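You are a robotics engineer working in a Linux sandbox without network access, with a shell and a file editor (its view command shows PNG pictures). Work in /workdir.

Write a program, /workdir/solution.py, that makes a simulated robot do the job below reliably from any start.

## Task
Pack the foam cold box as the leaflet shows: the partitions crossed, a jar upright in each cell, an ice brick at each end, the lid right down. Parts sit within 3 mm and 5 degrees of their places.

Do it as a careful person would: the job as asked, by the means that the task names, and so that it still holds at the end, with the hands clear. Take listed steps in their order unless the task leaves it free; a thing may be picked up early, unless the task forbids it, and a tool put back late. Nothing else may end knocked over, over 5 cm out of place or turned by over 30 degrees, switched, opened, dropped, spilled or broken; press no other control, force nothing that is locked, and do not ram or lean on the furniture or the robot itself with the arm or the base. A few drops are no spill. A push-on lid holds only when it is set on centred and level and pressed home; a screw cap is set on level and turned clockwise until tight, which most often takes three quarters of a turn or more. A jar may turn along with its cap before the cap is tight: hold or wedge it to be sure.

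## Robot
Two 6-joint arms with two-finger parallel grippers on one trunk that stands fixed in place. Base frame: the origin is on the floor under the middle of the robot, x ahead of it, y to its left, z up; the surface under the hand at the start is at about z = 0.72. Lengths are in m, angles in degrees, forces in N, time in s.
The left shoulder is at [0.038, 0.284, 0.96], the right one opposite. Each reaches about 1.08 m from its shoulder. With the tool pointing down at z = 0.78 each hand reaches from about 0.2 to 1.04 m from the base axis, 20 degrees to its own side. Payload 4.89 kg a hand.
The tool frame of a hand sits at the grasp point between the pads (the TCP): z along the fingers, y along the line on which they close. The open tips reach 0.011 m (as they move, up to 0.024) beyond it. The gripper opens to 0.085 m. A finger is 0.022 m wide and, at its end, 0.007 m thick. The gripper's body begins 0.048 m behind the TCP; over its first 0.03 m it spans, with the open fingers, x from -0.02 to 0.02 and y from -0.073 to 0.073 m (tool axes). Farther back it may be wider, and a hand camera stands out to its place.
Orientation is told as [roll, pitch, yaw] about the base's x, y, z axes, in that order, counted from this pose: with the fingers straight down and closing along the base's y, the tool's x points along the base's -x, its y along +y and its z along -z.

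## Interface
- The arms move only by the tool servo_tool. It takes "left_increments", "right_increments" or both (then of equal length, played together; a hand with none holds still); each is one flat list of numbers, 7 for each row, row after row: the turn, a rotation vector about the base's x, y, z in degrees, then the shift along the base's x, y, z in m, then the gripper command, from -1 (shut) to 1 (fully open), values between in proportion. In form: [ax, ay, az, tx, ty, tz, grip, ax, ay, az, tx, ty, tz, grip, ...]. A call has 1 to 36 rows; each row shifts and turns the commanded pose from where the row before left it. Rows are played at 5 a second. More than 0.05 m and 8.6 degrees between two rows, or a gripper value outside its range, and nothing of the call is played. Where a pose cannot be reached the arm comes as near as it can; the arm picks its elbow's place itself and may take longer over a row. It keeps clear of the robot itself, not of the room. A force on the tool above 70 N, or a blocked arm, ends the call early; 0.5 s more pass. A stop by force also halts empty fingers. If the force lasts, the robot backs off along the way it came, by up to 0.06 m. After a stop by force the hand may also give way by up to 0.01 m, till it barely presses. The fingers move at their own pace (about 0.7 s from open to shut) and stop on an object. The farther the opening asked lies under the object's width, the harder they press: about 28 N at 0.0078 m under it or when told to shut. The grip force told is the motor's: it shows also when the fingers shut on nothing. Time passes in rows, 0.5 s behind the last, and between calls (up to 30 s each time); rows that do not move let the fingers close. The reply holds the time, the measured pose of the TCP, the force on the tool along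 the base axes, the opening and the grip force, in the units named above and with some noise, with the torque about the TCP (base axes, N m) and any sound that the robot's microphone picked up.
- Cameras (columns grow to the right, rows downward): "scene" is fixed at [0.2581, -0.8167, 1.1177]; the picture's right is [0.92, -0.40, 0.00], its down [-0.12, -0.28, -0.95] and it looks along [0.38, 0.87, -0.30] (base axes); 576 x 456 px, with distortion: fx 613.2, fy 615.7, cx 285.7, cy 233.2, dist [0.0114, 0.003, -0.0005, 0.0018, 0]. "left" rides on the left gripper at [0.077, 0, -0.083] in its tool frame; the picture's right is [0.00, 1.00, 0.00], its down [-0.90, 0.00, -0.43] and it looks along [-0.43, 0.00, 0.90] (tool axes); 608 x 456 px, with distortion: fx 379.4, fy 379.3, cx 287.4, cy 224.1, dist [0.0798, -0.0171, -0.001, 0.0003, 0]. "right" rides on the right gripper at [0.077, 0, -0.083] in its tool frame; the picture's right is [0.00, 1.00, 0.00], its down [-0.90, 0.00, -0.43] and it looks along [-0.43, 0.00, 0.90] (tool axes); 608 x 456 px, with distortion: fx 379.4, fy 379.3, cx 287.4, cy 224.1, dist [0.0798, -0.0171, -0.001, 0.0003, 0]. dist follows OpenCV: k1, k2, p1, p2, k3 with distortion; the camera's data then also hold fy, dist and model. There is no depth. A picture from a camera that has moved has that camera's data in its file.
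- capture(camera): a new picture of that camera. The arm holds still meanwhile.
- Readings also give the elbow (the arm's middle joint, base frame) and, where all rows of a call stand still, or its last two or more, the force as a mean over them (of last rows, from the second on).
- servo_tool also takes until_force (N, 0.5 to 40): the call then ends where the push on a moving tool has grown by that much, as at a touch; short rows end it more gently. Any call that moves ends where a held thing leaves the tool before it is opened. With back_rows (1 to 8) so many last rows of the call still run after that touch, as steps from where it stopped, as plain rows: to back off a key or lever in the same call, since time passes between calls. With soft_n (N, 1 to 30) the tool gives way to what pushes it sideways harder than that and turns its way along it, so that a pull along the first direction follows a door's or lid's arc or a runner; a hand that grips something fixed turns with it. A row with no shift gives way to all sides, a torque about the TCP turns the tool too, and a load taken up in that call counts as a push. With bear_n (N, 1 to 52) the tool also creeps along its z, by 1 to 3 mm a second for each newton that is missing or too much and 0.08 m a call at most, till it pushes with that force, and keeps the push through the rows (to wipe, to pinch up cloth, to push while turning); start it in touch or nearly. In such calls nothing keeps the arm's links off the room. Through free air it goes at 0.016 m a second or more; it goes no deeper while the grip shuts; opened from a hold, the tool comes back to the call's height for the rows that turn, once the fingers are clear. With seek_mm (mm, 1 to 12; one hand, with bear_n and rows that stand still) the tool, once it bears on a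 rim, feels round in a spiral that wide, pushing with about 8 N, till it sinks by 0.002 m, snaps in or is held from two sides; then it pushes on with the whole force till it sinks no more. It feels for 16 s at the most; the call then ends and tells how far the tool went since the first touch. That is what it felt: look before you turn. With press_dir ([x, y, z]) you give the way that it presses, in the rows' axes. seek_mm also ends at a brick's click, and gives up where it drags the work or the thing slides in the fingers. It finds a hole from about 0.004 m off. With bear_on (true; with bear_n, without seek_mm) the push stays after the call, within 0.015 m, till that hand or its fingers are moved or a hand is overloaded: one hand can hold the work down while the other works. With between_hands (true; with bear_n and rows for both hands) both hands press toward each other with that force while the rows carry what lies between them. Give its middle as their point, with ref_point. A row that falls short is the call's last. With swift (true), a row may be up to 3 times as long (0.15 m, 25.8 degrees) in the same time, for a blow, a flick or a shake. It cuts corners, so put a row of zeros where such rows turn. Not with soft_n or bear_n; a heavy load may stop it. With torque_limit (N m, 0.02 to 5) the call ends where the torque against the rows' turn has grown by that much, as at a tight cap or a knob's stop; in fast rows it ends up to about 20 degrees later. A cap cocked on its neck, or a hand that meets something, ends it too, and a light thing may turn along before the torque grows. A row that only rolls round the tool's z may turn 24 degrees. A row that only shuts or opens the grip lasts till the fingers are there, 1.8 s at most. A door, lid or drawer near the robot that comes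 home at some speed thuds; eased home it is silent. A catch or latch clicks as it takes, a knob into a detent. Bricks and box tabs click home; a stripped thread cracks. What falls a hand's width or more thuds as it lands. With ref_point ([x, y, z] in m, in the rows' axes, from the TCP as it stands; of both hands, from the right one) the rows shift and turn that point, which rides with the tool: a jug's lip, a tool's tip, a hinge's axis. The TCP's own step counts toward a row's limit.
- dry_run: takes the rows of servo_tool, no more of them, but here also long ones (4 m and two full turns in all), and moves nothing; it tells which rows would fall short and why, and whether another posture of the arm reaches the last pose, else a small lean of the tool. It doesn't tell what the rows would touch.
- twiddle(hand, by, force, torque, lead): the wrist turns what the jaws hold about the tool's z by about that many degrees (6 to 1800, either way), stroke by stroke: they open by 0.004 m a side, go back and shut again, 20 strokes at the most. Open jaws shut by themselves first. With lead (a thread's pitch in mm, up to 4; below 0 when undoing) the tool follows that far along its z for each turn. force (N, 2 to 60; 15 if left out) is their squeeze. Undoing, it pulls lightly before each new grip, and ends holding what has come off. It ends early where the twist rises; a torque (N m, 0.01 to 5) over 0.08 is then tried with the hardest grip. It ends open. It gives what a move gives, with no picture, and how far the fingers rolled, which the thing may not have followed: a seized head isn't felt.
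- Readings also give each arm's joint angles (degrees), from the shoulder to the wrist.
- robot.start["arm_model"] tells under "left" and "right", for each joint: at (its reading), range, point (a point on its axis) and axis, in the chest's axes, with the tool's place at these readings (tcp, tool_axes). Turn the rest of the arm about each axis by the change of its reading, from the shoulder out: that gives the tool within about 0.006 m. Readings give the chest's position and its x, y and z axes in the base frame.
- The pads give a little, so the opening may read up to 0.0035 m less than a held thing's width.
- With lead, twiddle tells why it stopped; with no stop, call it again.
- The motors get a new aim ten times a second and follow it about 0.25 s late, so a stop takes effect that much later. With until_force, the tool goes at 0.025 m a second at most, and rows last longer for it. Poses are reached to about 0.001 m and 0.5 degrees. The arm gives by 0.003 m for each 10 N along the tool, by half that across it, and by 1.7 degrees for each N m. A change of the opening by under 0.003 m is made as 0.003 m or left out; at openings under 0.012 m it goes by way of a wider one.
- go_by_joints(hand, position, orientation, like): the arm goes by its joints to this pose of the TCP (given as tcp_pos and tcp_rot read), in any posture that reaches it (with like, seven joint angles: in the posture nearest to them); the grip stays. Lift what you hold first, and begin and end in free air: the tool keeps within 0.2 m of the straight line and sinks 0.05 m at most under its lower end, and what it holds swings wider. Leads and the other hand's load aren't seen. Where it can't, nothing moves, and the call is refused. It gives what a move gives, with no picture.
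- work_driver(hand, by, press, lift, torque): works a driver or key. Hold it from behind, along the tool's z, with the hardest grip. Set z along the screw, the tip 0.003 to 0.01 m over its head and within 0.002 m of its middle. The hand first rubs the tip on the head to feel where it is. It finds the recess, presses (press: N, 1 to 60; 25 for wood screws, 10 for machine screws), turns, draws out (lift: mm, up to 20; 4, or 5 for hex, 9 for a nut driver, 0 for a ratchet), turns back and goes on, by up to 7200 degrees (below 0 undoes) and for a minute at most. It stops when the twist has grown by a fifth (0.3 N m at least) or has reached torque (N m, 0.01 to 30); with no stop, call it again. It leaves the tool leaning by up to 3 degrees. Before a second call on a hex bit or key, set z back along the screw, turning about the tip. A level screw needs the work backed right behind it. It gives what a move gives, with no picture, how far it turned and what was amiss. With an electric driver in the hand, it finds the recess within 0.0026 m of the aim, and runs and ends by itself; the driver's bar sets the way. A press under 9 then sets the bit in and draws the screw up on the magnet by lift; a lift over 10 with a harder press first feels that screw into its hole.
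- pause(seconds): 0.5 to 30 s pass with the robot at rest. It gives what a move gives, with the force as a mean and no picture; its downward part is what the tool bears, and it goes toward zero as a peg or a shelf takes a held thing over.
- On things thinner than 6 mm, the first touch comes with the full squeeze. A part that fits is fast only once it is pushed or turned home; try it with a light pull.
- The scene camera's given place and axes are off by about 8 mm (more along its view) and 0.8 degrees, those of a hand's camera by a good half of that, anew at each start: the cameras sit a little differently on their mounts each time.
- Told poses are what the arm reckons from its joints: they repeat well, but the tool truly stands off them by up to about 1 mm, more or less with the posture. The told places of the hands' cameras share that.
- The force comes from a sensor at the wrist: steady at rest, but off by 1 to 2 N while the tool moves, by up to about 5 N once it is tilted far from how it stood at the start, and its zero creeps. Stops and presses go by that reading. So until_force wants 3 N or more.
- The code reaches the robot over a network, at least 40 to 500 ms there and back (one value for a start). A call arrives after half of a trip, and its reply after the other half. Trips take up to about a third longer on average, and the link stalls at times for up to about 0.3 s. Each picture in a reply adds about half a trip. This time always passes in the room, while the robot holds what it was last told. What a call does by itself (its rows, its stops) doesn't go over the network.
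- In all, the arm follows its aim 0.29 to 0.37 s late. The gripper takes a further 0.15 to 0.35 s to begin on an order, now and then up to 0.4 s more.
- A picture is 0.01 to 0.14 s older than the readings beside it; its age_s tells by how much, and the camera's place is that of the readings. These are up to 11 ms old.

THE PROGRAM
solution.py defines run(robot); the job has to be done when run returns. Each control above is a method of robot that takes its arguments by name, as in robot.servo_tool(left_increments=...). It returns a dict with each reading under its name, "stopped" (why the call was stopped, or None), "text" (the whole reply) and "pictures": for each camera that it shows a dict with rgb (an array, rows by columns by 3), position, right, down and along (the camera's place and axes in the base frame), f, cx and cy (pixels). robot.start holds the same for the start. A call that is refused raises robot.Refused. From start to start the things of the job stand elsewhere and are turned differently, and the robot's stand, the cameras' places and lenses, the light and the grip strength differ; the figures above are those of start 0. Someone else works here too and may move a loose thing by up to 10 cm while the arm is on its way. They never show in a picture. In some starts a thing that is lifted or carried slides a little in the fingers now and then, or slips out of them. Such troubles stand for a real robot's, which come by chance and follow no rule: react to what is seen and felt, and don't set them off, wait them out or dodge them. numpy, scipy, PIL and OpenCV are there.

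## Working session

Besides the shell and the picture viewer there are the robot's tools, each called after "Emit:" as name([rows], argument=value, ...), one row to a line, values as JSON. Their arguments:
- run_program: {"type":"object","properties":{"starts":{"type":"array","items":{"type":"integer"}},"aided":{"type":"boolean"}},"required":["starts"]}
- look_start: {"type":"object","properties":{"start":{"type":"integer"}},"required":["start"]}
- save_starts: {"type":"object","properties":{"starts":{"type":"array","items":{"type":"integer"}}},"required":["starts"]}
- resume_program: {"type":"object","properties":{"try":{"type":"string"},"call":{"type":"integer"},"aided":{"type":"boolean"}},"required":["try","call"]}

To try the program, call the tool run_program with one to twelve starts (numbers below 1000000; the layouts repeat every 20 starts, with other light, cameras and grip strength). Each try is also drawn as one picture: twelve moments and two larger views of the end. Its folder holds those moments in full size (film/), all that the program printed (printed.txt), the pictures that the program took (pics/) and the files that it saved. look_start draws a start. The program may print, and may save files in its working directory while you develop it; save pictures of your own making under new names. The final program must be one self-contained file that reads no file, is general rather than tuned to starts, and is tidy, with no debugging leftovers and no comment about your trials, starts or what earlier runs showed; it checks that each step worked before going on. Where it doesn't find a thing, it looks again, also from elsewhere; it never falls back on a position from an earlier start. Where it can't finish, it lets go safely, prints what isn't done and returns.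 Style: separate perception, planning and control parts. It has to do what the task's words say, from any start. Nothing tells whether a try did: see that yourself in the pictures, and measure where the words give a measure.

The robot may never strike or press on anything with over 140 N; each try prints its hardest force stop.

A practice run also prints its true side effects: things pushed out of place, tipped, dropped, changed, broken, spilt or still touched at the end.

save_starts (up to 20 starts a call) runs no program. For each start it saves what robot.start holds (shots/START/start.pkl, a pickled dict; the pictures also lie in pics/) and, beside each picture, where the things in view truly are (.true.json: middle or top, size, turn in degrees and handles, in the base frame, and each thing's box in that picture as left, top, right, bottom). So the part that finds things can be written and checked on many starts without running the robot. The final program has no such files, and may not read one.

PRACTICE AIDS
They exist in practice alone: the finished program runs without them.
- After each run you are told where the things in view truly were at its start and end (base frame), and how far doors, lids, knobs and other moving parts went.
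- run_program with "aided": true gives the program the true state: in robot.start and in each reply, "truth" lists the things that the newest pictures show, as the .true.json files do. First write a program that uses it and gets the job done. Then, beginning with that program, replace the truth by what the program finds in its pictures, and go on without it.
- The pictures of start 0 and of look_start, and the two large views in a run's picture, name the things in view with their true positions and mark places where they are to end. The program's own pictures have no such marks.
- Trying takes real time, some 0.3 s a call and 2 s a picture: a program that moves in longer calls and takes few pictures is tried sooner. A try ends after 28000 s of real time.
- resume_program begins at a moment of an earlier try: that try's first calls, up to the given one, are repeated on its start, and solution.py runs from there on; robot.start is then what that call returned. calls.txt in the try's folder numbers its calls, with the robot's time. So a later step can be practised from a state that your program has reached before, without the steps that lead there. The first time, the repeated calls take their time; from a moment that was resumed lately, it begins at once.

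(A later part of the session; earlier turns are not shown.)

```bash
cd /workdir && cat src/a_geometry.py src/b_shapes.py
```

```text
import copy
import functools
import itertools
from collections import Counter
from dataclasses import dataclass, field, replace

import cv2
import numpy as np
from scipy.optimize import least_squares
from scipy.spatial.transform import Rotation

# ============================================================================
# Geometry: poses are 4 x 4 matrices, lengths are in m, angles in degrees.
# ============================================================================

TABLE = 0.72
DOWN = np.diag([-1.0, 1.0, -1.0])
CAMERA_PLACE = np.array([0.077, 0.0, -0.083])
FULL_OPENING = 0.085


def frame(position=(0, 0, 0), rotation=np.eye(3)):
    pose = np.eye(4)
    pose[:3, :3], pose[:3, 3] = rotation, position
    return pose


def upright(x=0.0, y=0.0, z=0.0, yaw=0.0):
    return frame((x, y, z), Rotation.from_euler("z", yaw, degrees=True).as_matrix())


def nudge(step):
    """Pose for a shift step[:3] and a rotation vector step[3:]."""
    return frame(step[:3], cv2.Rodrigues(np.radians(step[3:]))[0])


def apply(pose, points):
    return np.asarray(points) @ pose[:3, :3].T + pose[:3, 3]


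def relative(origin, pose):
    return np.linalg.inv(origin) @ pose


def yaw_of(pose):
    return np.degrees(np.arctan2(pose[1, 0], pose[0, 0]))


def tilt_of(pose):
    return np.degrees(np.arccos(np.clip(pose[2, 2], -1, 1)))


def twist_of(tool):
    """A tool's yaw, apart from its lean."""
    *_, z, w = Rotation.from_matrix(tool[:3, :3] @ DOWN).as_quat(canonical=True)
    return np.degrees(2 * np.arctan2(z, w))


def wrap(angle, about=0.0, period=180.0):
    return (angle - about + period / 2) % period - period / 2 + about


def apart(a, b):
    """Level distance between two poses."""
    return np.linalg.norm(a[:2, 3] - b[:2, 3])


def alike(a, b):
    """1 for equal poses, falling toward 0 as they differ by more than 0.03 m or 40 degrees."""
    change = relative(a, b)
    angle = np.degrees(Rotation.from_matrix(change[:3, :3]).magnitude())
    return np.exp(-(np.linalg.norm(change[:3, 3]) / 0.03) ** 2 - (angle / 40) ** 2)


def levelled(pose):
    return upright(*pose[:3, 3], yaw_of(pose))


def on_table(pose):
    return upright(*pose[:2, 3], TABLE, yaw_of(pose))


def tip_length(opening):
    """How far the finger tips reach beyond the TCP."""
    return np.interp(opening, [0.026, 0.048, 0.06, 0.085], [0.023, 0.022, 0.019, 0.011])


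# ============================================================================
# Perception: things are known by the outlines of their convex pieces.
# ============================================================================

# Mixes of red, green and blue in which a colour stands out from what is round it.
HUES = {"tan": (1.0, -0.5, -0.5), "gold": (-0.6, 1.6, -1.0), "blue": (-1.0, 0.0, 1.0)}
# The least change per pixel that counts as an edge.
EDGE_SLOPE = {"light": 0.022, "tan": 0.012, "gold": 0.012, "blue": 0.016}
# Colours as the logarithms of red and of blue over green: the two ends of each one's range, and its width.
COLOURS = {"gold": ((0.18, -0.55), (0.28, -1.3), 0.12), "orange": ((0.51, -0.22), (0.74, -1.3), 0.115),
           "blue": ((-0.46, 0.37), (-1.0, 0.55), 0.24)}
PAINTS = ["plain", *COLOURS]


def rectangle(half_x, half_y, z):
    return np.array([(x, y, z) for x in (-half_x, half_x) for y in (-half_y, half_y)])


def disc(radius, z):
    angles = np.linspace(0, 2 * np.pi, 48, endpoint=False)
    return np.c_[radius * np.cos(angles), radius * np.sin(angles), np.full(48, z)]


def rounded_block(half_x, half_y, bottom, top, radius):
    octant = np.array([step for step in itertools.product(range(5), repeat=3) if sum(step) == 4], float)
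    octant *= radius / np.linalg.norm(octant, axis=1, keepdims=True)
    corner = np.array([half_x, half_y, (top - bottom) / 2]) - radius + octant
    corners = [corner * signs for signs in itertools.product((-1, 1), repeat=3)]
    return np.vstack(corners) + (0, 0, (top + bottom) / 2)


def card_corners(half):
    profile = [(half - 0.004, 0), (half, 0.004), (half, 0.046), (half - 0.004, 0.05)]
    return np.array([(side * x, y, z) for x, z in profile for side in (-1, 1) for y in (-0.0018, 0.0018)])


@dataclass(eq=False)
class Piece:
    """A convex set of points; `sign` is 1 if it has more of the channel than its surroundings."""
    points: np.ndarray
    channel: str
    sign: int = 1


@dataclass
class Solid:
    """An upright block, or a cylinder if it has no half_y."""
    half_x: float
    half_y: float
    bottom: float
    top: float
    paint: str = "plain"
    x: float = 0.0
    y: float = 0.0

    def distance(self, points):
        """From its surface to the points; negative inside."""
        x, y, z = np.moveaxis(points - (self.x, self.y, (self.bottom + self.top) / 2), -1, 0)
        level = [np.abs(x) - self.half_x, np.abs(y) - self.half_y] if self.half_y else [np.hypot(x, y) - self.half_x]
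        beyond = np.array(level + [np.abs(z) - (self.top - self.bottom) / 2])
        return np.linalg.norm(np.maximum(beyond, 0), axis=0) + np.minimum(beyond.max(axis=0), 0)


def distance_to(solids, points):
    return np.min([solid.distance(points) for solid in solids], axis=0)


def skin(solids, spacing, middle=0.0):
    """Evenly spread points of a body's surface, with their normals and the numbers of their paints."""
    extent = np.max([(abs(solid.x) + solid.half_x, abs(solid.y) + (solid.half_y or solid.half_x),
                      max(solid.top - middle, middle - solid.bottom)) for solid in solids], axis=0)
    axes = [np.arange(-count, count + 1) * spacing for count in np.ceil(extent / spacing)]
    grid = np.stack(np.meshgrid(*axes), -1).reshape(-1, 3) + (0, 0, middle)
    points = grid[np.abs(distance_to(solids, grid) - 1e-6) < spacing / 2]
    normals = np.stack([distance_to(solids, points + step) - distance_to(solids, points - step)
                        for step in np.eye(3) * 1e-4], -1)
    normals /= np.linalg.norm(normals, axis=1, keepdims=True) + 1e-12
    points = points - normals * distance_to(solids, points)[:, None]
    paints = np.array([PAINTS.index(solid.paint) for solid in solids])
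    return points, normals, paints[np.argmin([solid.distance(points) for solid in solids], axis=0)]


@dataclass(eq=False)
class Shape:
    """A kind of thing, with its origin under its middle and x along its length."""
    name: str
    pieces: list
    solids: list
    top: float              # height of its upper face
    rest: float             # where its foot is expected before it is packed
    sure: float             # support from which a fit counts as the thing
    round: bool = False
    rival: object = None    # another shape that this one's outline partly fits
    bulk: object = None     # points that span it, where the pieces don't

    @property
    def points(self):
        return np.vstack([piece.points for piece in self.pieces]) if self.bulk is None else self.bulk

    @property
    def middle(self):
        return np.array([0, 0, self.top / 2])

    @functools.cache
    def skin(self, spacing):
        return skin(self.solids, spacing, self.top / 2)


def top_of(shape, pose):
    return apply(pose, (0, 0, shape.top))


def foot_of(shape, pose):
    """The height of a thing's lowest point."""
    return apply(pose, shape.points)[:, 2].min()


def tipped(shape, pose, roll, pitch):
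    """The pose turned about the middle of the thing's top."""
    return pose @ nudge((0, 0, shape.top, roll, pitch, 0)) @ upright(z=-shape.top)


BOX = Shape("box", top=0.07, rest=TABLE, sure=0.66, pieces=[
    Piece(rectangle(0.1067, 0.0618, 0.07), "light", -1),
    Piece(rectangle(0.1125, 0.0671, 0.07), "light"),
    Piece(rounded_block(0.1254, 0.0804, 0, 0.062, 0.009), "light"),
    *[Piece(rectangle(0.004, 0.0278, 0.0495) + (x, y, 0), "light") for x in (-0.072, 0.072) for y in (-0.0322, 0.0322)]],
    solids=[Solid(0.125, 0.08, 0, 0.014)] + [solid for side in (-1, 1) for solid in (
        Solid(0.009, 0.08, 0, 0.061, x=side * 0.116), Solid(0.003, 0.067, 0, 0.07, x=side * 0.11),
        Solid(0.125, 0.009, 0, 0.061, y=side * 0.071), Solid(0.112, 0.003, 0, 0.07, y=side * 0.065),
        Solid(0.004, 0.07, 0, 0.0495, x=side * 0.072))])
SHADED_BOX = replace(BOX, sure=0.54)     # as seen from close by, in the shadow of the hand
LID = Shape("lid", top=0.045, rest=TABLE + 0.009, sure=0.72, rival=BOX, pieces=[
    Piece(rounded_block(0.1251, 0.0801, 0, 0.045, 0.009), "light"),
    Piece(rounded_block(0.0443, 0.0123, 0.054, 0.06, 0.003), "light")],
    solids=[Solid(0.125, 0.08, 0, 0.045), Solid(0.044, 0.012, 0, 0.06)])
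LONG_CARD = Shape("long partition", top=0.05, rest=TABLE + 0.009, sure=0.74, pieces=[
    Piece(card_corners(0.0752), "tan")],
    solids=[Solid(0.075, 0.0018, 0, 0.05)])
SHORT_CARD = Shape("short partition", top=0.05, rest=TABLE + 0.009, sure=0.7, rival=LONG_CARD, pieces=[
    Piece(card_corners(0.0592), "tan")],
    solids=[Solid(0.059, 0.0018, 0, 0.05)])
JAR = Shape("jar", top=0.072, rest=TABLE + 0.004, sure=0.68, round=True, pieces=[
    Piece(np.vstack([disc(0.023, 0.0575), disc(0.023, 0.071), disc(0.0218, 0.0722)]), "gold")],
    bulk=np.vstack([disc(0.025, 0), disc(0.025, 0.05), disc(0.023, 0.072)]),
    solids=[Solid(0.02399, 0, 0, 0.071, "orange"), Solid(0.024, 0, 0.011, 0.041), Solid(0.024, 0, 0.0575, 0.072, "gold")])
FALLEN_JAR = replace(JAR, pieces=[
    *JAR.pieces, Piece(np.vstack([disc(0.022, 0), disc(0.0245, 0.003), disc(0.025, 0.0135)]), "tan")])
BRICK = Shape("ice brick", top=0.066, rest=TABLE + 0.004, sure=0.66, pieces=[
    Piece(rounded_block(0.056, 0.0132, 0, 0.066, 0.005), "blue"),
    Piece(np.vstack([disc(0.008, 0.066), disc(0.008, 0.0706)]), "blue", -1)],
    solids=[Solid(0.0552, 0.0126, 0.0006, 0.0654, "blue"), Solid(0.008, 0, 0.05, 0.0706)])
```

```bash
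cd /workdir && cat src/c_vision.py
```

```text
class View:
    """A hand camera's picture, with the parts of it that are hidden."""

    def __init__(self, picture, mount=np.eye(4)):
        u, _, vt = np.linalg.svd(np.array([picture["right"], picture["down"], picture["along"]], float).T)
        self.told = frame(picture["position"], u @ vt)
        self.pose = self.told @ mount
        self.focal = np.array([picture["f"], picture.get("fy", picture["f"])])
        self.centre = np.array([picture["cx"], picture["cy"]])
        self.distortion = picture.get("dist", np.zeros(5))
        self.rgb = cv2.GaussianBlur(np.asarray(picture["rgb"], np.float32), (0, 0), 0.7)
        self.clear = np.zeros(self.rgb.shape[:2], np.float32)
        self.clear[3:-3, 3:-3] = 1
        self.channels = {}

    def flat(self, points, camera=None):
        """Points as an ideal camera of focal length 1 sees them."""
        camera = self.pose if camera is None else camera
        local = (points - camera[:3, 3]) @ camera[:3, :3]
        return local[..., :2] / np.maximum(local[..., 2:], 0.005)

    def project(self, points, camera=None):
        x, y = np.moveaxis(self.flat(points, camera), -1, 0)
        k1, k2, p1, p2, k3 = self.distortion
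        r2 = np.minimum(x * x + y * y, 1.5)
        radial = 1 + r2 * (k1 + r2 * (k2 + r2 * k3))
        bent = [x * radial + 2 * p1 * x * y + p2 * (r2 + 2 * x * x),
                y * radial + 2 * p2 * x * y + p1 * (r2 + 2 * y * y)]
        return np.stack(bent, -1) * self.focal + self.centre

    def hide(self, points, margin=6):
        hull = cv2.convexHull(np.clip(self.project(points), -5000, 5000).astype(np.int32))
        cv2.fillConvexPoly(self.clear, hull, 0)
        cv2.polylines(self.clear, [hull], True, 0, 2 * margin)

    def hide_fingers(self, tool, opening):
        tip, inner = tip_length(opening), opening / 2
        finger = [(0.011, inner, tip), (0.011, inner + 0.008, tip), (0.014, inner + 0.016, tip - 0.016),
                  (0.016, inner + 0.02, tip - 0.04), (-0.011, inner, tip), (-0.02, inner, -0.048)]
        linkage = [(0.02, inner, tip - 0.04), (0.02, inner + 0.03, tip - 0.04), (0.02, 0.075, -0.048),
                   (-0.02, 0.075, -0.048), (-0.02, inner - 0.012, -0.048)]
        for part, side in itertools.product((finger, linkage), (-1, 1)):
            self.hide(apply(tool, np.array(part) * (1, side, 1)))

    def channel(self, name):
        if name not in self.channels:
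            total = self.rgb.sum(axis=2) + 20
            self.channels[name] = np.log(total) if name == "light" else self.rgb @ np.float32(HUES[name]) / total
        return self.channels[name]

    def paints(self):
        """How much each pixel looks like each paint, from -1 to 1; near 0 where it is too dark to tell."""
        levels = np.log(self.rgb + 6)
        colour = levels[..., ::2] - levels[..., 1:2]
        brightness = self.rgb.sum(axis=2)
        neutral = (np.abs(colour).max(axis=2) < 0.35) & (brightness >= np.median(brightness))
        colour -= np.median(colour[neutral], axis=0) if neutral.any() else 0
        likeness = []
        for first, last, width in COLOURS.values():
            span, offset = np.subtract(last, first), colour - first
            offset = offset - np.clip(offset @ span / (span @ span), 0, 1)[..., None] * span
            likeness.append(2 / (1 + ((offset ** 2).sum(axis=2) / width ** 2) ** 3) - 1)
        plain = np.minimum(-np.max(likeness, axis=0), 0.1)
        return np.float32([plain, *likeness] * np.clip(brightness / 50 - 0.3, 0, 1))

    def without_parts(self):
        """The same view with everything hidden that has the colours of the jars and bricks."""
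        vivid = cv2.morphologyEx(np.uint8(self.paints[0] < -0.3), cv2.MORPH_OPEN, np.ones((5, 5)))
        view = copy.copy(self)
        view.clear = self.clear * (cv2.dilate(cv2.morphologyEx(vivid, cv2.MORPH_CLOSE, np.ones((25, 25))), np.ones((5, 5))) == 0)
        return view


def sample(image, pixels):
    """Interpolates an image at pixel positions of any shape; zero outside it."""
    grid = np.float32(np.clip(pixels, -100, 5000)).reshape(len(pixels), -1, 2)
    return cv2.remap(image, grid[..., 0], grid[..., 1], cv2.INTER_LINEAR).reshape(pixels.shape[:-1])


def outline(piece, pose, view, spacing):
    """Points of the piece's silhouette, about `spacing` pixels apart, and its direction at them."""
    flat = view.flat(apply(pose, piece.points)) * view.focal
    ring = cv2.convexHull(np.float32(flat), returnPoints=False)[:, 0]
    ring = np.append(ring, ring[0])
    run = np.append(0, np.cumsum(np.linalg.norm(np.diff(flat[ring], axis=0), axis=1)))
    count = int(np.clip(run[-1] / spacing, 16, 400))
    stations = (np.arange(count) + 0.5) * run[-1] / count
    side = np.searchsorted(run, stations) - 1
    corners = piece.points[ring]
    along = corners[side + 1] - corners[side]
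    points = corners[side] + along * ((stations - run[side]) / np.diff(run)[side])[:, None]
    return points, along / np.linalg.norm(along, axis=1, keepdims=True)


def outward(start, end):
    """Unit normals of an outline's steps from `start` to `end`."""
    step = end - start
    return step[:, ::-1] * (1, -1) / np.maximum(np.linalg.norm(step, axis=1, keepdims=True), 1e-12)


@dataclass
class Edges:
    """Visible outline points of a shape and the edges found beside them."""
    points: np.ndarray
    normals: np.ndarray
    pixels: np.ndarray
    found: np.ndarray
    visible: float

    def misfit(self, view, pose, camera=None):
        return ((view.project(apply(pose, self.points), camera) - self.pixels) * self.normals).sum(axis=1)


def find_edges(shape, pose, view, reach, floor=-np.inf):
    """Looks `reach` pixels to both sides of the outline above the height `floor`."""
    offsets = np.arange(-reach - 1, reach + 1.1, 0.5)
    columns, total = [], 0
    for piece in shape.pieces:
        points, along = outline(piece, pose, view, spacing=5)
        placed = apply(pose, points)
        pixels = view.project(placed)
        normals = outward(pixels, view.project(apply(pose, points + 1e-4 * along)))
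        total += np.sum(placed[:, 2] > floor)
        keep = (placed[:, 2] > floor) & (sample(view.clear, pixels[:, None])[:, 0] > 0.99)
        if not keep.any():
            continue
        points, pixels, normals = points[keep], pixels[keep], normals[keep]
        across = pixels[:, None] + offsets[:, None] * normals[:, None]
        strip = across[:, :, None] + np.arange(-2, 3)[:, None] * (normals[:, ::-1] * (1, -1))[:, None, None]
        profile = sample(view.channel(piece.channel), strip).mean(axis=2)
        slope = piece.sign * (profile[:, :-2] - profile[:, 2:]) / EDGE_SLOPE[piece.channel]
        before, middle, after = slope[:, :-2], slope[:, 1:-1], slope[:, 2:]
        peak = (middle > 1) & (middle >= before) & (middle > after) & (sample(view.clear, across)[:, 2:-2] > 0.5)
        merit = peak * np.sqrt(np.abs(middle)) * np.exp(-(offsets[2:-2] / reach) ** 2)
        best = np.arange(len(points)), merit.argmax(axis=1)
        bend = np.minimum(before[best] - 2 * middle[best] + after[best], -1e-6)
        offset = offsets[2:-2][best[1]] + 0.25 * np.clip((before[best] - after[best]) / bend, -1, 1)
        columns.append((points, normals, pixels + offset[:, None] * normals, merit[best] > 0))
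    if not columns:
        return Edges(np.zeros((0, 3)), np.zeros((0, 2)), np.zeros((0, 2)), np.zeros(0, bool), 0.0)
    points, normals, pixels, found = (np.concatenate(column) for column in zip(*columns))
    return Edges(points, normals, pixels, found, len(points) / total)


@dataclass
class Fit:
    pose: np.ndarray
    visible: float      # the share of the outline that is in view
    support: float      # the share of that which lies on edges
    weakest: float      # the same, for the ends or the sides alone, whichever is less
    edges: Edges = field(repr=False)


LEVEL = np.array([0.01, 0.01, 0.0002, 0.02, 0.02, 5.0])
FREE = np.array([0.01, 0.01, 0.005, 1.5, 1.5, 5.0])


def refine(shape, pose, view, leeway=LEVEL, reaches=(8, 5, 3, 2.5, 2.5), floor=-np.inf, more_views=()):
    """Draws a pose onto the picture's edges; `leeway` is how far it may be off along and about its axes."""
    pivot = upright(z=shape.top)
    leeway = np.array(leeway) * ((1, 1, 1, 1, 1, 1e-3) if shape.round else 1)

    def moved(step):
        return pose @ pivot @ nudge(step * leeway) @ upright(z=-shape.top)

    step = np.zeros(6)
    for reach in reaches:
        seen = [(find_edges(shape, moved(step), each, reach, floor), each) for each in (view, *more_views)]
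        misfit, *others = (np.concatenate([edges.misfit(each, trial) for edges, each in seen])
                           for trial in map(moved, [step, *(step + 0.01 * np.eye(6))]))
        slopes = (others - misfit).T / 0.01
        found, change = np.concatenate([edges.found for edges, _ in seen]), np.zeros(6)
        for scale in np.geomspace(reach, reach / 4, 5):
            weights = 0.3 * found / (1 + ((misfit + slopes @ change) / scale) ** 2) ** 2
            weighted = slopes.T * weights
            change = np.linalg.solve(weighted @ slopes + np.eye(6), -weighted @ misfit - step)
        step += change
    return judge(shape, moved(step), view, floor)


def judge(shape, pose, view, floor=-np.inf):
    edges = find_edges(shape, pose, view, 2.5, floor)
    misfit = edges.misfit(view, pose)
    edges.found &= np.abs(misfit) < 1.6
    glare = sample(view.channel("light"), edges.pixels[:, None])[:, 0] > np.log(755) if len(misfit) else False
    weights = np.where(glare & ~edges.found, 0.33, 1.0)
    support = edges.found.sum() / max(weights.sum(), 1)
    say = np.array([edges.misfit(view, pose @ upright(*shift)) - misfit for shift in np.eye(2) * 1e-4]) ** 2
    say *= weights / (say.sum(axis=0) + 1e-12)
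    weakest = np.min((say @ edges.found + 3 * support) / (say.sum(axis=1) + 3))
    return Fit(pose, edges.visible, support, weakest, edges)


class Plan:
    """A view redrawn as seen from straight above, true to scale at one height."""
    CELL = 0.002

    def __init__(self, view, height, centre, half):
        self.view, self.height = view, height
        self.size = 2 * int(half / self.CELL) + 1
        self.corner = np.asarray(centre[:2]) - self.size // 2 * self.CELL
        rows, columns = np.mgrid[:self.size, :self.size] * self.CELL
        self.pixels = view.project(np.stack([columns + self.corner[0], rows + self.corner[1],
                                             np.full_like(rows, height)], -1))
        self.clear = cv2.erode(np.float32(sample(view.clear, self.pixels) > 0.99), np.ones((5, 5)))
        self.fields = {}

    def cells(self, points):
        eye = self.view.pose[:3, 3]
        on_plane = eye + (points - eye) * ((self.height - eye[2]) / (points[:, 2:] - eye[2]))
        return (on_plane[:, :2] - self.corner) / self.CELL

    def directions(self, name):
        """Which way the channel grows at each cell: a unit vector at an edge, shorter elsewhere."""
        if name not in self.fields:
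            image = sample(cv2.GaussianBlur(self.view.channel(name), (0, 0), 1.0), self.pixels)
            growth = np.stack([cv2.Sobel(image, -1, 1, 0), cv2.Sobel(image, -1, 0, 1)], -1) / 8
            length = np.sqrt((growth ** 2).sum(axis=2) + (1.5 * EDGE_SLOPE[name]) ** 2)
            self.fields[name] = cv2.GaussianBlur(growth * (self.clear / length)[..., None], (0, 0), 0.7)
        return self.fields[name]

    def likeness(self, shape, pose, span, floor):
        """How well the shape's outline agrees with the edges, for shifts of up to `span` cells."""
        total, count = np.zeros((2 * span + 1, 2 * span + 1), np.float32), 1
        for piece in shape.pieces:
            points, along = outline(piece, pose, self.view, spacing=9)
            placed = apply(pose, points)
            above = placed[:, 2] > floor
            cells = self.cells(placed[above])
            normals = outward(cells, self.cells(apply(pose, points + 1e-4 * along)[above]))
            directions = self.directions(piece.channel)
            windows = np.lib.stride_tricks.sliding_window_view(directions, total.shape, axis=(0, 1))
            first = np.clip(np.round(cells).astype(int) - span, 0, len(windows) - 1)
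            total += piece.sign * np.tensordot(np.float32(normals), windows[first[:, 1], first[:, 0]], 2)
            count += len(cells)
        return total / count


def detect(shape, view, centre, radius, yaws=None, rest=None, leeway=LEVEL, floor=-np.inf, most=8):
    """Fits of the shape standing within `radius` of `centre`, the likeliest first."""
    rest = shape.rest if rest is None else rest
    extent = np.linalg.norm(shape.points[:, :2], axis=1).max()
    if shape.round:
        yaws = [0.0]
    elif yaws is None:
        yaws = np.arange(0, 180, np.degrees(0.006 / extent))
    span = int(min(radius, 0.04) / Plan.CELL)
    plan = Plan(view, rest + shape.top, centre, radius + extent + 0.1)
    tiles = int(np.ceil(radius / 0.08 - 0.5))
    guesses = []
    for shift in itertools.product(np.arange(-tiles, tiles + 1) * 0.08, repeat=2):
        x, y = np.add(centre[:2], shift)
        if np.any(np.abs(view.flat(np.array([x, y, plan.height]))) > (0.9, 0.7)):
            continue
        scores = np.array([plan.likeness(shape, upright(x, y, rest, yaw), span, floor) for yaw in yaws])
        best = scores.max(axis=0)
        for row, column in np.argwhere((best > 0.2) & (best == cv2.dilate(best, np.ones((7, 7))))):
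            guesses.append((best[row, column], upright(x + (column - span) * Plan.CELL, y + (row - span) * Plan.CELL,
                                                       rest, yaws[scores[:, row, column].argmax()])))
    fits = []
    for _, guess in sorted(guesses, key=lambda guess: -guess[0]):
        if len(fits) < most and all(apart(guess, fit.pose) > 0.012 for fit in fits):
            fits.append(refine(shape, guess, view, leeway, (5, 3, 2.5, 2.5), floor))
    return sorted(fits, key=lambda fit: -fit.support * np.sqrt(fit.visible))


def convincing(shape, fit, view):
    if fit.support < shape.sure or fit.weakest < 0.75 * shape.sure or fit.visible < 0.2:
        return False
    if shape.rival is None:
        return True
    yaws = yaw_of(fit.pose) + np.array([-2, 0, 2])
    return not any(rival.support > max(shape.rival.sure, fit.support - 0.04)
                   for rival in detect(shape.rival, view, fit.pose[:3, 3], 0.024, yaws, most=2))


def spot(shape, view, guess, leeway=LEVEL, rises=(0.0,), wanted=lambda pose: True, wide=True):
    """The thing at or near a guessed pose, or else the nearest one in the picture; None if there is none."""
    def search(radius, yaws, most):
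        fits = [fit for rise in rises
                for fit in detect(shape, view, guess[:3, 3], radius, yaws, guess[2, 3] + rise, leeway, most=most)]
        if yaws is not None:
            fits.append(refine(shape, guess, view, leeway, (5, 3, 2.5, 2.5)))
        return [fit for fit in fits if wanted(fit.pose) and convincing(shape, fit, view)]

    fits = search(0.024, yaw_of(guess) + np.arange(-6, 7, 1.5), 2)
    if not fits and wide:
        fits = search(0.16, None, 6)
    if not fits:
        return None
    nearest = min(fits, key=lambda fit: apart(fit.pose, guess))
    best = max((fit for fit in fits if apart(fit.pose, nearest.pose) < 0.03), key=lambda fit: fit.support)
    if abs(wrap(yaw_of(best.pose) - yaw_of(guess), period=360)) > 90:
        best.pose = best.pose @ upright(yaw=180)
    return best


def lettered(pose, view):
    """Whether the two lines of blue print show on a lid at this pose."""
    x = np.linspace(-0.06, 0.06, 80)[:, None]
    y = np.add.outer(np.add.outer((-0.047, 0.047), (-0.014, 0, 0.014)), np.linspace(-0.004, 0.004, 5))
    points = np.stack(np.broadcast_arrays(x, y[:, :, None], LID.top), -1)
    pixels = view.project(apply(pose, points))
    blue, light = (sample(view.channel(name), pixels).reshape(2, 3, 4, -1).mean(axis=3) for name in ("blue", "light"))
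    return np.mean((blue[:, 1] - blue[:, ::2].max(axis=1) > 0.01) & (light.max(axis=1) - light[:, 1] < 0.5)) > 0.7


def find_lid(views, guess, radius):
    """The lid's pose near a guessed one, whether it lies level or leans on something; None if it doesn't show."""
    def starts(view):
        yield guess
        for roll, rise in ((0, 0), (0, 0.05), (-28, 0.035), (28, 0.035)):
            lean = tipped(LID, np.eye(4), roll, 0)
            leaning = replace(LID, pieces=[replace(piece, points=apply(lean, piece.points)) for piece in LID.pieces])
            for fit in detect(leaning, view, guess[:3, 3], radius, rest=LID.rest + rise, most=3):
                yield from (tipped(LID, fit.pose @ lean, 0, pitch) for pitch in (0, 15, -15))

    leeway = (0.02, 0.02, 0.02, 12, 12, 8)
    for view in views:
        fits = [refine(LID, pose, view, leeway, (20, 12, 8, 5, 3, 2.5, 2.5)) for pose in starts(view)]
        fits = [fit for fit in fits if fit.support > 0.62 and lettered(fit.pose, view)]
        if fits:
            others = [other for other in views if other is not view]
            pose = max(fits, key=lambda fit: fit.support).pose
            pose = refine(LID, pose, view, leeway, (12, 8, 5, 3, 2.5, 2.5), more_views=others).pose
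            return levelled(pose) if tilt_of(pose) < 1 else pose
    return None


def fit_held(shape, view, pose):
    """A part in the fingers, which may have slid down and swung since it was at `pose`."""
    leeway, best = (0.002, 0.001, 0.004, 0.3, 1.5, 0.5), None
    for swing in (0, -6, 6, -12, 12):
        for slide in np.arange(0, 0.017, 0.004):
            fit = refine(shape, upright(z=-slide) @ tipped(shape, pose, 0, swing), view, leeway)
            best = fit if best is None or fit.support > best.support + 0.05 * bool(swing) else best
        if best.support > 0.8:
            break
    return best


def clings(shape, view, pose, gap):
    """Whether a part let go at `pose` has gone aside with one of the fingers, which opened by the vector `gap`."""
    leeway = (0.001, 0.0007, 0.001, 0.3, 0.3, 0.3)
    stayed, *aside = (refine(shape, frame(side * gap) @ pose, view, leeway, (4, 2.5, 2.5)) for side in (0, -1, 1))
    return max(fit.support for fit in aside) > max(stayed.support, 0.6)


def fit_packed(shape, view, pose):
    """A part standing in the box at about `pose`, by what shows of its top; None if it isn't there."""
    floor = pose[2, 3] + shape.top - (0.016 if shape.round else 0.006)
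    leeway = (0.003, 0.003, 0.0002, 0.02, 0.02, 2.0)
    fits = detect(shape, view, pose[:3, 3], 0.012, [yaw_of(pose)], pose[2, 3], leeway, floor, most=1)
    best = max(fits + [refine(shape, pose, view, leeway, (5, 3, 2.5, 2.5), floor)], key=lambda fit: fit.support)
    return best if best.support > 0.5 else None


def calibrate(views, fits):
    """The camera's true place on its mount and the box's pose, from views of the box; also the misfit in pixels."""
    leeway = np.array([0.004, 0.004, 0.007, 0.5, 0.5, 0.5])
    corners = BOX.pieces[0].points
    seen = [view.project(apply(fit.pose, corners)) for view, fit in zip(views, fits)]
    first = upright(*fits[0].pose[:2, 3], TABLE, yaw_of(fits[0].pose))

    def unpack(values):
        return nudge(values[:6] * leeway), first @ upright(values[6] / 100, values[7] / 100, 0, values[8])

    def misfits(values):
        mount, box = unpack(values)
        return np.concatenate([(view.project(apply(box, corners), view.told @ mount) - pixels).ravel()
                               for view, pixels in zip(views, seen)])

    values = least_squares(lambda values: np.append(misfits(values), values[:6]), np.zeros(9), loss="soft_l1").x
    return (*unpack(values), np.sqrt(np.mean(misfits(values) ** 2)))


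# ============================================================================
# Perception of a part that has fallen and may lie any way up: by its colours.
# ============================================================================

def cloud(scene, spacing):
    """Surface points of a list of (shape, pose), and their paints."""
    return (np.vstack([apply(pose, shape.skin(spacing)[0]) for shape, pose in scene]),
            np.concatenate([shape.skin(spacing)[2] for shape, _ in scene]))


class Traces:
    """The colours in a view that the known scene does not account for, and how far off that scene is."""

    def __init__(self, shape, view, scene):
        self.view, self.eye = view, view.pose[:3, 3]
        points, paints = cloud(scene, 0.002)
        ranges = np.linalg.norm(points - self.eye, axis=1)
        nearest = np.full(view.clear.shape, 1e5, np.float32)
        np.minimum.at(nearest, self.pixels(points), np.round(ranges * 1000) * 8 + paints)
        nearest = cv2.erode(nearest, np.ones((5, 5)))
        self.range = np.where(view.clear > 0.5, nearest // 8 / 1000, 0)
        likeness = view.paints * view.clear
        for paint in range(1, len(PAINTS)):
            expected = cv2.dilate(np.uint8(nearest % 8 == paint), np.ones((7, 7))) > 0
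            likeness[paint, expected] = np.minimum(likeness[paint, expected], 0)
        self.likeness = np.array([cv2.GaussianBlur(image, (0, 0), 2.0) for image in likeness])
        own = [paint for paint in set(shape.skin(0.008)[2]) if paint]
        self.coloured = np.float32(self.likeness[own].max(axis=0) > 0.3)

    def pixels(self, points):
        """Rows and columns; what is out of the picture falls on its hidden border."""
        pixels = np.clip(self.view.project(points) + 0.5, 0, np.array(self.view.clear.shape[::-1]) - 1).astype(int)
        return pixels[..., 1], pixels[..., 0]

    def haze(self, points):
        """How much of the shape's colours shows round each point."""
        return cv2.blur(self.coloured, (41, 41))[self.pixels(points)]

    def spill(self, points, normals):
        """How much of the shape's colours shows just outside the outline of a skin."""
        sight = self.eye - points
        rim = np.abs((sight * normals).sum(axis=-1)) < 0.3 * np.linalg.norm(sight, axis=-1)
        return (rim * self.coloured[self.pixels(points + 0.008 * normals)]).sum(axis=-1) / (rim.sum(axis=-1) + 1)

    def compare(self, points, normals, paints):
        """The picture area that each point of a skin stands for, and how well its paint is matched."""
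        sight = self.eye - points
        ranges = np.linalg.norm(sight, axis=-1)
        pixels = self.pixels(points)
        facing = np.maximum((sight * normals).sum(axis=-1), 0) / ranges * (ranges < self.range[pixels] + 0.005)
        return facing / ranges ** 2, np.maximum(self.likeness[(paints, *pixels)], -np.minimum(4 * facing ** 2, 1))


def fit_fallen(shape, views, scene, around, half_x, half_y, loose):
    """The pose of a part that is not in the known scene, in a rectangle round a pose; None if none shows.

    One that is `loose`, out of the box, has to show all of its colours.
    """
    traces = [Traces(shape, view, scene) for view in views]
    random = np.random.default_rng(0)

    def voxels(points):
        cells = (points - on_table(around)[:3, 3] + (0.36, 0.36, 0.003)) / 0.003
        return tuple(np.moveaxis(np.clip(cells, 0, (239, 239, 79)).astype(int), -1, 0))

    taken = np.zeros((240, 240, 80), bool)
    taken[..., 0] = taken[voxels(cloud(scene, 0.002)[0])] = True
    ground = cv2.dilate(np.float32((taken * np.arange(80)).max(axis=2)), np.ones((5, 5)))

    def compare(places, turns, spacing):
        """As in Traces, with how far each pose is in doubt: smaller than what shows, inside something or in the air."""
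        points, normals, paints = shape.skin(spacing)
        points, normals = (points - shape.middle) @ turns.mT + places[..., None, :], normals @ turns.mT
        area, match = np.moveaxis([trace.compare(points, normals, paints) for trace in traces], 1, 0)
        spill = np.mean([trace.spill(points, normals) for trace in traces], axis=0)
        cells = voxels(points - 0.004 * normals)
        hovering = np.maximum((cells[2] - ground[cells[:2]]).min(axis=-1) - 5, 0) / 6
        return area, match, paints, 1.5 * spill + 4 * taken[cells].mean(axis=-1) + hovering ** 2

    def merit(places, turns, spacing):
        area, match, _, doubt = compare(places, turns, spacing)
        gain = (area * match).sum(axis=(0, -1))
        return gain - doubt * np.abs(gain)

    def moved(places, turns, steps):
        twists = Rotation.from_rotvec(0.35 * steps[..., 3:].reshape(-1, 3)).as_matrix()
        return places + 0.01 * steps[..., :3], turns @ twists.reshape(*steps.shape[:-1], 3, 3)

    places = apply(on_table(around), random.uniform((-half_x, -half_y, 0.013), (half_x, half_y, 0.125), (40000, 3)))
    pull = np.mean([trace.haze(places) for trace in traces], axis=0)
    if pull.max() < 0.15:
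        return None
    places = random.choice(places, 2000, p=pull ** 3 / np.sum(pull ** 3))
    turns = Rotation.random(len(places), random).as_matrix()
    merits = merit(places, turns, 0.008)
    for size, keep in zip(np.geomspace(1, 0.15, 20), np.geomspace(80, 8, 20).astype(int)):
        best = np.argsort(-merits)[:keep]
        steps = random.normal(size=(keep, 24, 6)) * size
        steps[:, :2] = 0
        places, turns = moved(places[best, None], turns[best, None], steps)
        turns[:, 1] = turns[:, 1] @ DOWN
        merits = merit(places, turns, 0.008)
        best = np.arange(keep), merits.argmax(axis=1)
        places, turns, merits = places[best], turns[best], merits[best]
    place, turn = places[merits.argmax()], turns[merits.argmax()]
    step, spread = np.zeros(6), 0.1 * np.eye(6)
    for _ in range(16):
        steps = random.multivariate_normal(step, spread, 100)
        best = steps[np.argsort(-merit(*moved(place, turn, steps), 0.003))[:16]]
        step, spread = best.mean(axis=0), (best - step).T @ (best - step) / len(best)
    place, turn = moved(place, turn, step)
    area, match, paints, doubt = compare(place, turn, 0.004)
    matched = np.array([(area * match)[:, paints == paint].sum(axis=1) for paint in set(paints) if paint])
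    share = matched.sum(axis=0) / (area[:, paints > 0].sum(axis=1) + 1e-9) * (1 - doubt)
    pose = frame(place - turn @ shape.middle, turn)
    _note(shape, np.median(matched.sum(axis=0)), np.median(share), pose)
    if np.median(matched.sum(axis=0)) < 120 or np.median(share) < 0.25 or (loose and matched.sum(axis=1).min() < 0):
        return None
    return pose


def sharpen(shape, pose, views):
    """Draws a fallen part's pose onto the edges in several views, and tells a brick's top by its white cap."""
    def worth(pose):
        return sum(judge(outlined, pose, view).edges.found.sum() for view in views)

    def capped(pose):
        cap = apply(pose, disc(0.004, shape.top + 0.001))
        sights = [relative(pose, view.pose)[:3, 3] - (0, 0, shape.top) for view in views]
        blues = [sample(view.paints[PAINTS.index("blue")], view.project(cap)[:, None]).mean() for view in views]
        return -sum(max(sight[2] / np.linalg.norm(sight), 0) * blue for sight, blue in zip(sights, blues))

    outlined = FALLEN_JAR if shape is JAR else replace(shape, pieces=shape.pieces[:1])
    leeway = (0.003, 0.003, 0.003, 5, 5, 5)
    pose = max([pose] + [refine(outlined, pose, views[0], leeway, (reach, 6, 4, 2.5, 2.5), more_views=views[1:]).pose
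                         for reach in (6, 14)], key=worth)
    return pose if shape.round else max(pose, pose @ frame((0, 0, shape.top), DOWN), key=capped)


def _note(*a):
    pass
```

```bash
cd /workdir && cat devwrap.py; ls exp; cat exp/e13.py; cat summ.py; ls runs | tail -30
```

```text
# ---- development logging only
import pickle, traceback, time as _time
_LOG, _SHOTS, _EV = [], [], []
_NAMES = {'foam cold box': BOX, 'foam lid': LID, 'short partition': SHORT_CARD, 'long partition': LONG_CARD, 'crab roe jar': JAR, 'blue ice brick': BRICK}
_T = [None]
_stack = lambda: '/'.join(f.name for f in traceback.extract_stack()[:-2] if f.filename == traceback.extract_stack()[-1].filename and f.name not in ('run', 'step', '_w', '_play', '_look', '<genexpr>', '<listcomp>', 'travel'))
def _err(shape, pose):
    best = None
    for t in _T[0] or []:
        if _NAMES.get(t['name']) is shape:
            c = t['centre']; T = upright(c[0], c[1], c[2] - t['size'][2] / 2, t['yaw'] + (90 if shape is BRICK else 0))
            d = relative(T, pose) if not shape.round else relative(upright(*T[:3, 3]), pose)
            e = [round(float(x), 1) for x in (*d[:3, 3] * 1000, 0 if shape.round else wrap(yaw_of(d)))]
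            if best is None or np.hypot(*e[:2]) < np.hypot(*best[:2]): best = e
    return best
def _ev(*a): _EV.append((len(_LOG), len(_SHOTS) - 1, ' '.join(str(x) for x in a)))
def _fit(shape, f): return 'None' if f is None else 'v%.2f s%.2f w%.2f err %s' % (f.visible, f.support, f.weakest, _err(shape, f.pose))
def _wrap(name, fn):
    real = globals()[name]
    def _w(*a, **k):
        r = real(*a, **k); fn(r, *a, **k); return r
    globals()[name] = _w
_wrap('spot', lambda r, shape, *a, **k: _ev('spot', _stack(), shape.name, _fit(shape, r)))
def _lid(r, views, *a):
    T = [t for t in _T[0] or [] if t['name'] == 'foam lid']
    _ev('lid', _stack(), len(views), r is not None and (apply(r, (0, 0, .03)).round(3), round(tilt_of(r), 1), T and (((apply(r, (0, 0, .03)) - T[0]['centre']) * 1000).round(1), round(wrap(yaw_of(r) - T[0]['yaw']), 1))), T and T[0]['tilt'])
_wrap('find_lid', _lid)
_wrap('fit_held', lambda r, shape, *a, **k: _ev('held', shape.name, _fit(shape, r), 'tilt %.1f' % tilt_of(r.pose)))
_wrap('fit_packed', lambda r, shape, view, pose: r and _ev('packed', shape.name, _fit(shape, r)))
_wrap('calibrate', lambda r, v, f: _ev('calib', len(v), (r[0][:3, 3] * 1000).round(1), _err(BOX, r[1]), 'rms %.2f' % r[2]))
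_wrap('clings', lambda r, *a: _ev('clings', r))
_wrap('consensus', lambda r, shape, poses: poses and _ev('consensus', shape.name, len(poses), [tuple((p[:2, 3] * 1000).round(1).tolist()) for p in poses], r is not None))
def _refine(r, shape, *a, **k):
    caller = traceback.extract_stack()[-3].name
    if hasattr(Packer, caller): _ev('refine', caller, shape.name, _fit(shape, r))
_wrap('refine', _refine)
def _note(shape, matched, share, pose):
    c = apply(pose, shape.middle); T = [t for t in _T[0] or [] if _NAMES.get(t['name']) is shape]
    t = min(T, key=lambda t: np.linalg.norm(c - t['centre'])) if T else None
    _ev('fallen', _stack(), shape.name, 'm%.0f s%.2f' % (matched, share), c.round(3), 'tilt %.0f' % tilt_of(pose), t and ('err', ((c - t['centre']) * 1000).round(0), t['tilt']))
_cp = Packer.choose_pickup
def _w(s, shape, pose):
    h, g = _cp(s, shape, pose)
    if h is None: _ev('pickup none'); return h, g
    t = pose @ g.tool
    _ev('pickup', h.side, 'lean %.0f twist %.0f slant %.0f' % (180 - tilt_of(t), twist_of(t), g.slant), g.width, round(g.opening, 3), apply(g.tool, (0, 0, tip_length(g.width))).round(3)); return h, g
Packer.choose_pickup = _w
_ho = Packer.hand_over
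def _w(s, giver, g, turn):
    _ev('handover', giver.side, 'slant %.0f twists %.0f %.0f' % (g.slant, twist_of(turn @ np.linalg.inv(giver.load.pose)), twist_of(turn @ g.tool)), g.width, round(g.opening, 3), apply(g.tool, (0, 0, tip_length(g.width))).round(3))
    return _ho(s, giver, g, turn)
Packer.hand_over = _w
_DROPS = 0
_LIDS = 0
_print = print
def print(*a): _ev('PRINT', *a); _print(*a)
_press = Hand.press
def _w(s, tool, force):
    r = _press(s, tool, force); _ev('press', force, round(r, 4)); return r
Hand.press = _w
class _Robot:
    def __init__(s, r): s.r = r; s.start = r.start; s.Refused = r.Refused; s.hands = {}; _T[0] = r.start.get('truth'); s.n = 0; s.loads = []; s.rows = 0
    def sabotage(s, k):
        if not hasattr(s, 'rng'):
            s.rng = np.random.default_rng(int(s.start['pictures']['left']['rgb'].sum())); s.drops = {int(i): s.rng.uniform(3.5, 15) for i in s.rng.choice(8, _DROPS, replace=False)}
        side = 'left' if 'left_increments' in k else 'right'; h = s.hands[side]; tag = _stack()
        if not h.load or h.load.shape in PARTITIONS or 'stand_up' in tag or not tag.startswith(('take/rise', 'insert/move', 'close_box/move')): return
        if not any(l is h.load for l in s.loads):
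            s.loads.append(h.load); s.rows = 0
            if h.load.shape is LID:
                s.drops = {}
                if sum(l.shape is LID for l in s.loads) <= _LIDS: s.drops[len(s.loads) - 1] = (s.rng.integers(2) + (h.pose[0, 3] > 9), s.rng.uniform(.15, .85))
        if h.load.shape is LID:
            s.rows += 1; inc = np.reshape(k[side + '_increments'], (-1, 7)); at = s.drops.get(len(s.loads) - 1)
            if at and (inc[:, 4].sum() < -.15 or (at[0] == 0 and s.rng.random() < .5 and len(inc) > 4)):
                j = int(at[1] * len(inc)); inc = np.vstack([inc, np.tile([0, 0, 0, 0, 0, 0, inc[0, 6]], (3, 1))]); inc[j:j + 3, 6] = 2 * (h.width + 0.006) / .085 - 1
                k[side + '_increments'] = inc[:36].ravel().tolist(); del s.drops[len(s.loads) - 1]; _ev('PRINT Setback-dropper', 'lid', j, len(inc))
            return
        at = s.drops.get(len(s.loads) - 1); inc = np.reshape(k[side + '_increments'], (-1, 7))
        if at is not None and s.rows + len(inc) > at:
            j = max(int(at - s.rows), 0); inc = np.vstack([inc, np.tile([0, 0, 0, 0, 0, 0, -1.], (3, 1))]); inc[j:j + 3, 6] = 2 * (h.width + 0.004) / .085 - 1
            k[side + '_increments'] = inc[:36].ravel().tolist(); del s.drops[len(s.loads) - 1]; _ev('PRINT Setback-dropper', h.load.shape.name, tag, j, len(inc))
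        s.rows += len(inc)
    def servo_tool(s, **k):
        if _DROPS or _LIDS: s.sabotage(k)
        o = s.r.servo_tool(**k); _T[0] = o.get('truth'); s.n += 1
        side = 'left' if 'left_increments' in k else 'right'; inc = np.reshape(k[side + '_increments'], (-1, 7))
        _LOG.append(dict(side=side, tag=_stack(), n=s.n, w=(inc[0, 6] + 1) / 2 * .085, kw={a: b for a, b in k.items() if 'incr' not in a}, o=o)); return o
    def dry_run(s, **k):
        o = s.r.dry_run(**k); s.n += 1
        if 'fall short' in o['text']: _ev('dry', o['text'][:150])
        return o
    def capture(s, camera):
        o = s.r.capture(camera=camera); _T[0] = o.get('truth'); s.n += 1
        p = dict(o['pictures'][camera]); p.pop('rgb'); h = s.hands[camera]
        _SHOTS.append(dict(name=_stack(), side=camera, pic=p, truth=_T[0], tcp=h.pose, w=h.width, mount=h.mount, call=len(_LOG), n=s.n, box=s.packer.box,
                           load=h.load and (h.load.shape.name, h.load.pose))); return o
def run(robot):
    r = _Robot(robot); r.packer = p = Packer(r); r.hands = {h.side: h for h in p.hands}
    try: p.run()
    except Exception: _ev('CRASH', traceback.format_exc()); raise
    finally: pickle.dump(dict(log=_LOG, shots=_SHOTS, ev=_EV), open('meta.pkl', 'wb'))
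e1.py
e10.py
e11.py
e12.py
e13.py
e2.py
e3.py
e4.py
e5.py
e6.py
e7.py
e8.py
e9.py
def run(robot):
    L=Hand(robot,'left'); R=Hand(robot,'right'); L.opening=0.02; last={}; known={}; out=[]
    real=robot.servo_tool
    def upd(o):
        last['o']=o
        for t in o['truth']:
            c=t['centre']; b=known['foam cold box']['centre']; k=t['name']
            if k in ('crab roe jar','blue ice brick'): k=(k[-3:],c[0]>b[0] and k[-1]=='r',c[1]>b[1]); t=dict(t,rel=((np.array(c)-b)*1000).round()[:2].astype(int))
            known[k]=t
        return o
    class W:
        Refused=robot.Refused
        def servo_tool(s,**k): return upd(real(**k))
        def capture(s,**k): return upd(robot.capture(**k))
    L.robot=R.robot=W(); known['foam cold box']=dict(centre=[0.7222,-0.0455,0.755])
    def lid():
        t=known['foam lid']; b=known['foam cold box']['centre']
        return ' [%d]%.1f/%.1f z%.0f (%s t%d)'%(L.opening*1000,L.width*1000,L.grip_force,(L.pose[2,3]-.851)*1000,' '.join('%d'%x for x in ((np.array(t['centre'])-b)*1000).round()-(0,0,57)),t['tilt'])
    def parts():
        L.move(upright(-.02,.2,.07)@seat); R.travel(viewpoint(np.array([.722,-.045,.79]),.36,0,10)); R.look(); R.park()
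        return '    '+' '.join('%s%s'%(k[0],t['rel']) for k,t in sorted((k,t) for k,t in known.items() if isinstance(k,tuple)))+' box %s'%known['foam cold box']['centre']
    top=L.aim.copy(); seat=at_height(top,.851); out.append(parts())
    for dx,dy in [(0,0),(0,0),(1,0),(-1,0),(0,1),(0,-1),(1,1),(-1,-1),(0,0),(1,0),(-1,0),(0,0)]:
        b=known['foam cold box']['centre']; s=upright(dx/1000+b[0]-.7225,dy/1000+b[1]+.0453)@seat
        L.set_opening(0); L.move(upright(z=.07)@s); L.move(upright(z=.046)@s)
        c=known['foam lid']['centre']; s=upright(0,b[1]+dy/1000-c[1])@s; L.move(upright(z=.042)@s); line='%s:'%((dx,dy),)+lid()
        L.lower(upright(z=.009)@s,4,pace=.0025); line+=lid()
        L.set_opening(.052); line+=lid()
        L.lower(upright(z=.004)@s,5); line+=lid()
        L.set_opening(.028); line+=lid(); out.append(line)
        for w in (.025,.024,.023,.022,0):
            L.set_opening(w); L.rest(6); L.move(upright(z=.002)@L.aim); L.move(upright(z=.008)@L.aim); z=known['foam lid']['centre'][2]; out.append('    try'+lid())
            if z>.819: break
            L.set_opening(.03); L.move(upright(z=.003)@s)
        L.move(upright(z=.06)@s); out.append('    lifted'+lid())
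        L.lower(upright(z=.06)@s,4); L.opening=L.opening if L.grip_force>.6 else L.opening
        if L.grip_force<.6: L.set_opening(.052); L.move(upright(z=.003)@s); L.set_opening(0); L.move(upright(z=.06)@s); out.append('    firm'+lid())
        L.set_opening(0); out.append(parts())
    open('out.txt','w').write('\n'.join(out))
import pickle,sys,glob,re,numpy as np
NOM={'short partition':[(0,0)],'long partition':[(0,0)],'crab roe jar':[(a*34.8,b*30.8) for a in(-1,1) for b in(-1,1)],'blue ice brick':[(90.5,0),(-90.5,0)]}
def final(m):
    for s in m['shots'][::-1]:
        T=s['truth'] or []; b=[t for t in T if t['name']=='foam cold box']
        if b and 'inspect' in s['name']: break
    else: return ''
    b=b[0]; a=np.radians(b['yaw']); out=[]
    for t in T:
        if t['name'] in NOM:
            d=(np.array(t['centre'])-b['centre'])*1000; u,v=d[0]*np.cos(a)+d[1]*np.sin(a),-d[0]*np.sin(a)+d[1]*np.cos(a)
            if abs(u)<130 and abs(v)<85:
                e=min(np.hypot(u-x,v-y) for x,y in NOM[t['name']]); z=d[2]-{'s':4,'l':4,'c':15,'b':14}[t['name'][0]]
                out.append('%s%.1f'%(t['name'][0],e)+('/z%.0f'%z if abs(z)>.5 else '')+('/t%d'%t['tilt'] if t['tilt']>1 else ''))
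    return ' '.join(out)
for r in sorted(glob.glob('runs/%s_*'%sys.argv[1])):
    m=pickle.load(open(r+'/meta.pkl','rb'))
    ev=[t for _,_,t in m['ev']]
    print(r[5:],final(m),'| reseats',sum(l['tag'].startswith('reseat/shut_on/set') for l in m['log']),'clings',sum(t=='clings True' for t in ev),[t[6:] for t in ev if t.startswith('press')])
    if len(sys.argv)>2:
        for c,k,t in m['ev']:
            if t.startswith(('PRINT Set','CRASH')): print('    ',c,k,t[6:])
024_start55
024_start56
024_start57
024_start61
024_start70
024_start87
025_start45
025_start46
025_start56
025_start57
025_start58
025_start59
025_start60
025_start61
025_start62
025_start63
025_start64
025_start87
026_start46
026_start56
026_start61
026_start87
027_start48
028_start56
028_start87
029_start56
029_start63
029_start87
030_start48
031_start48
```

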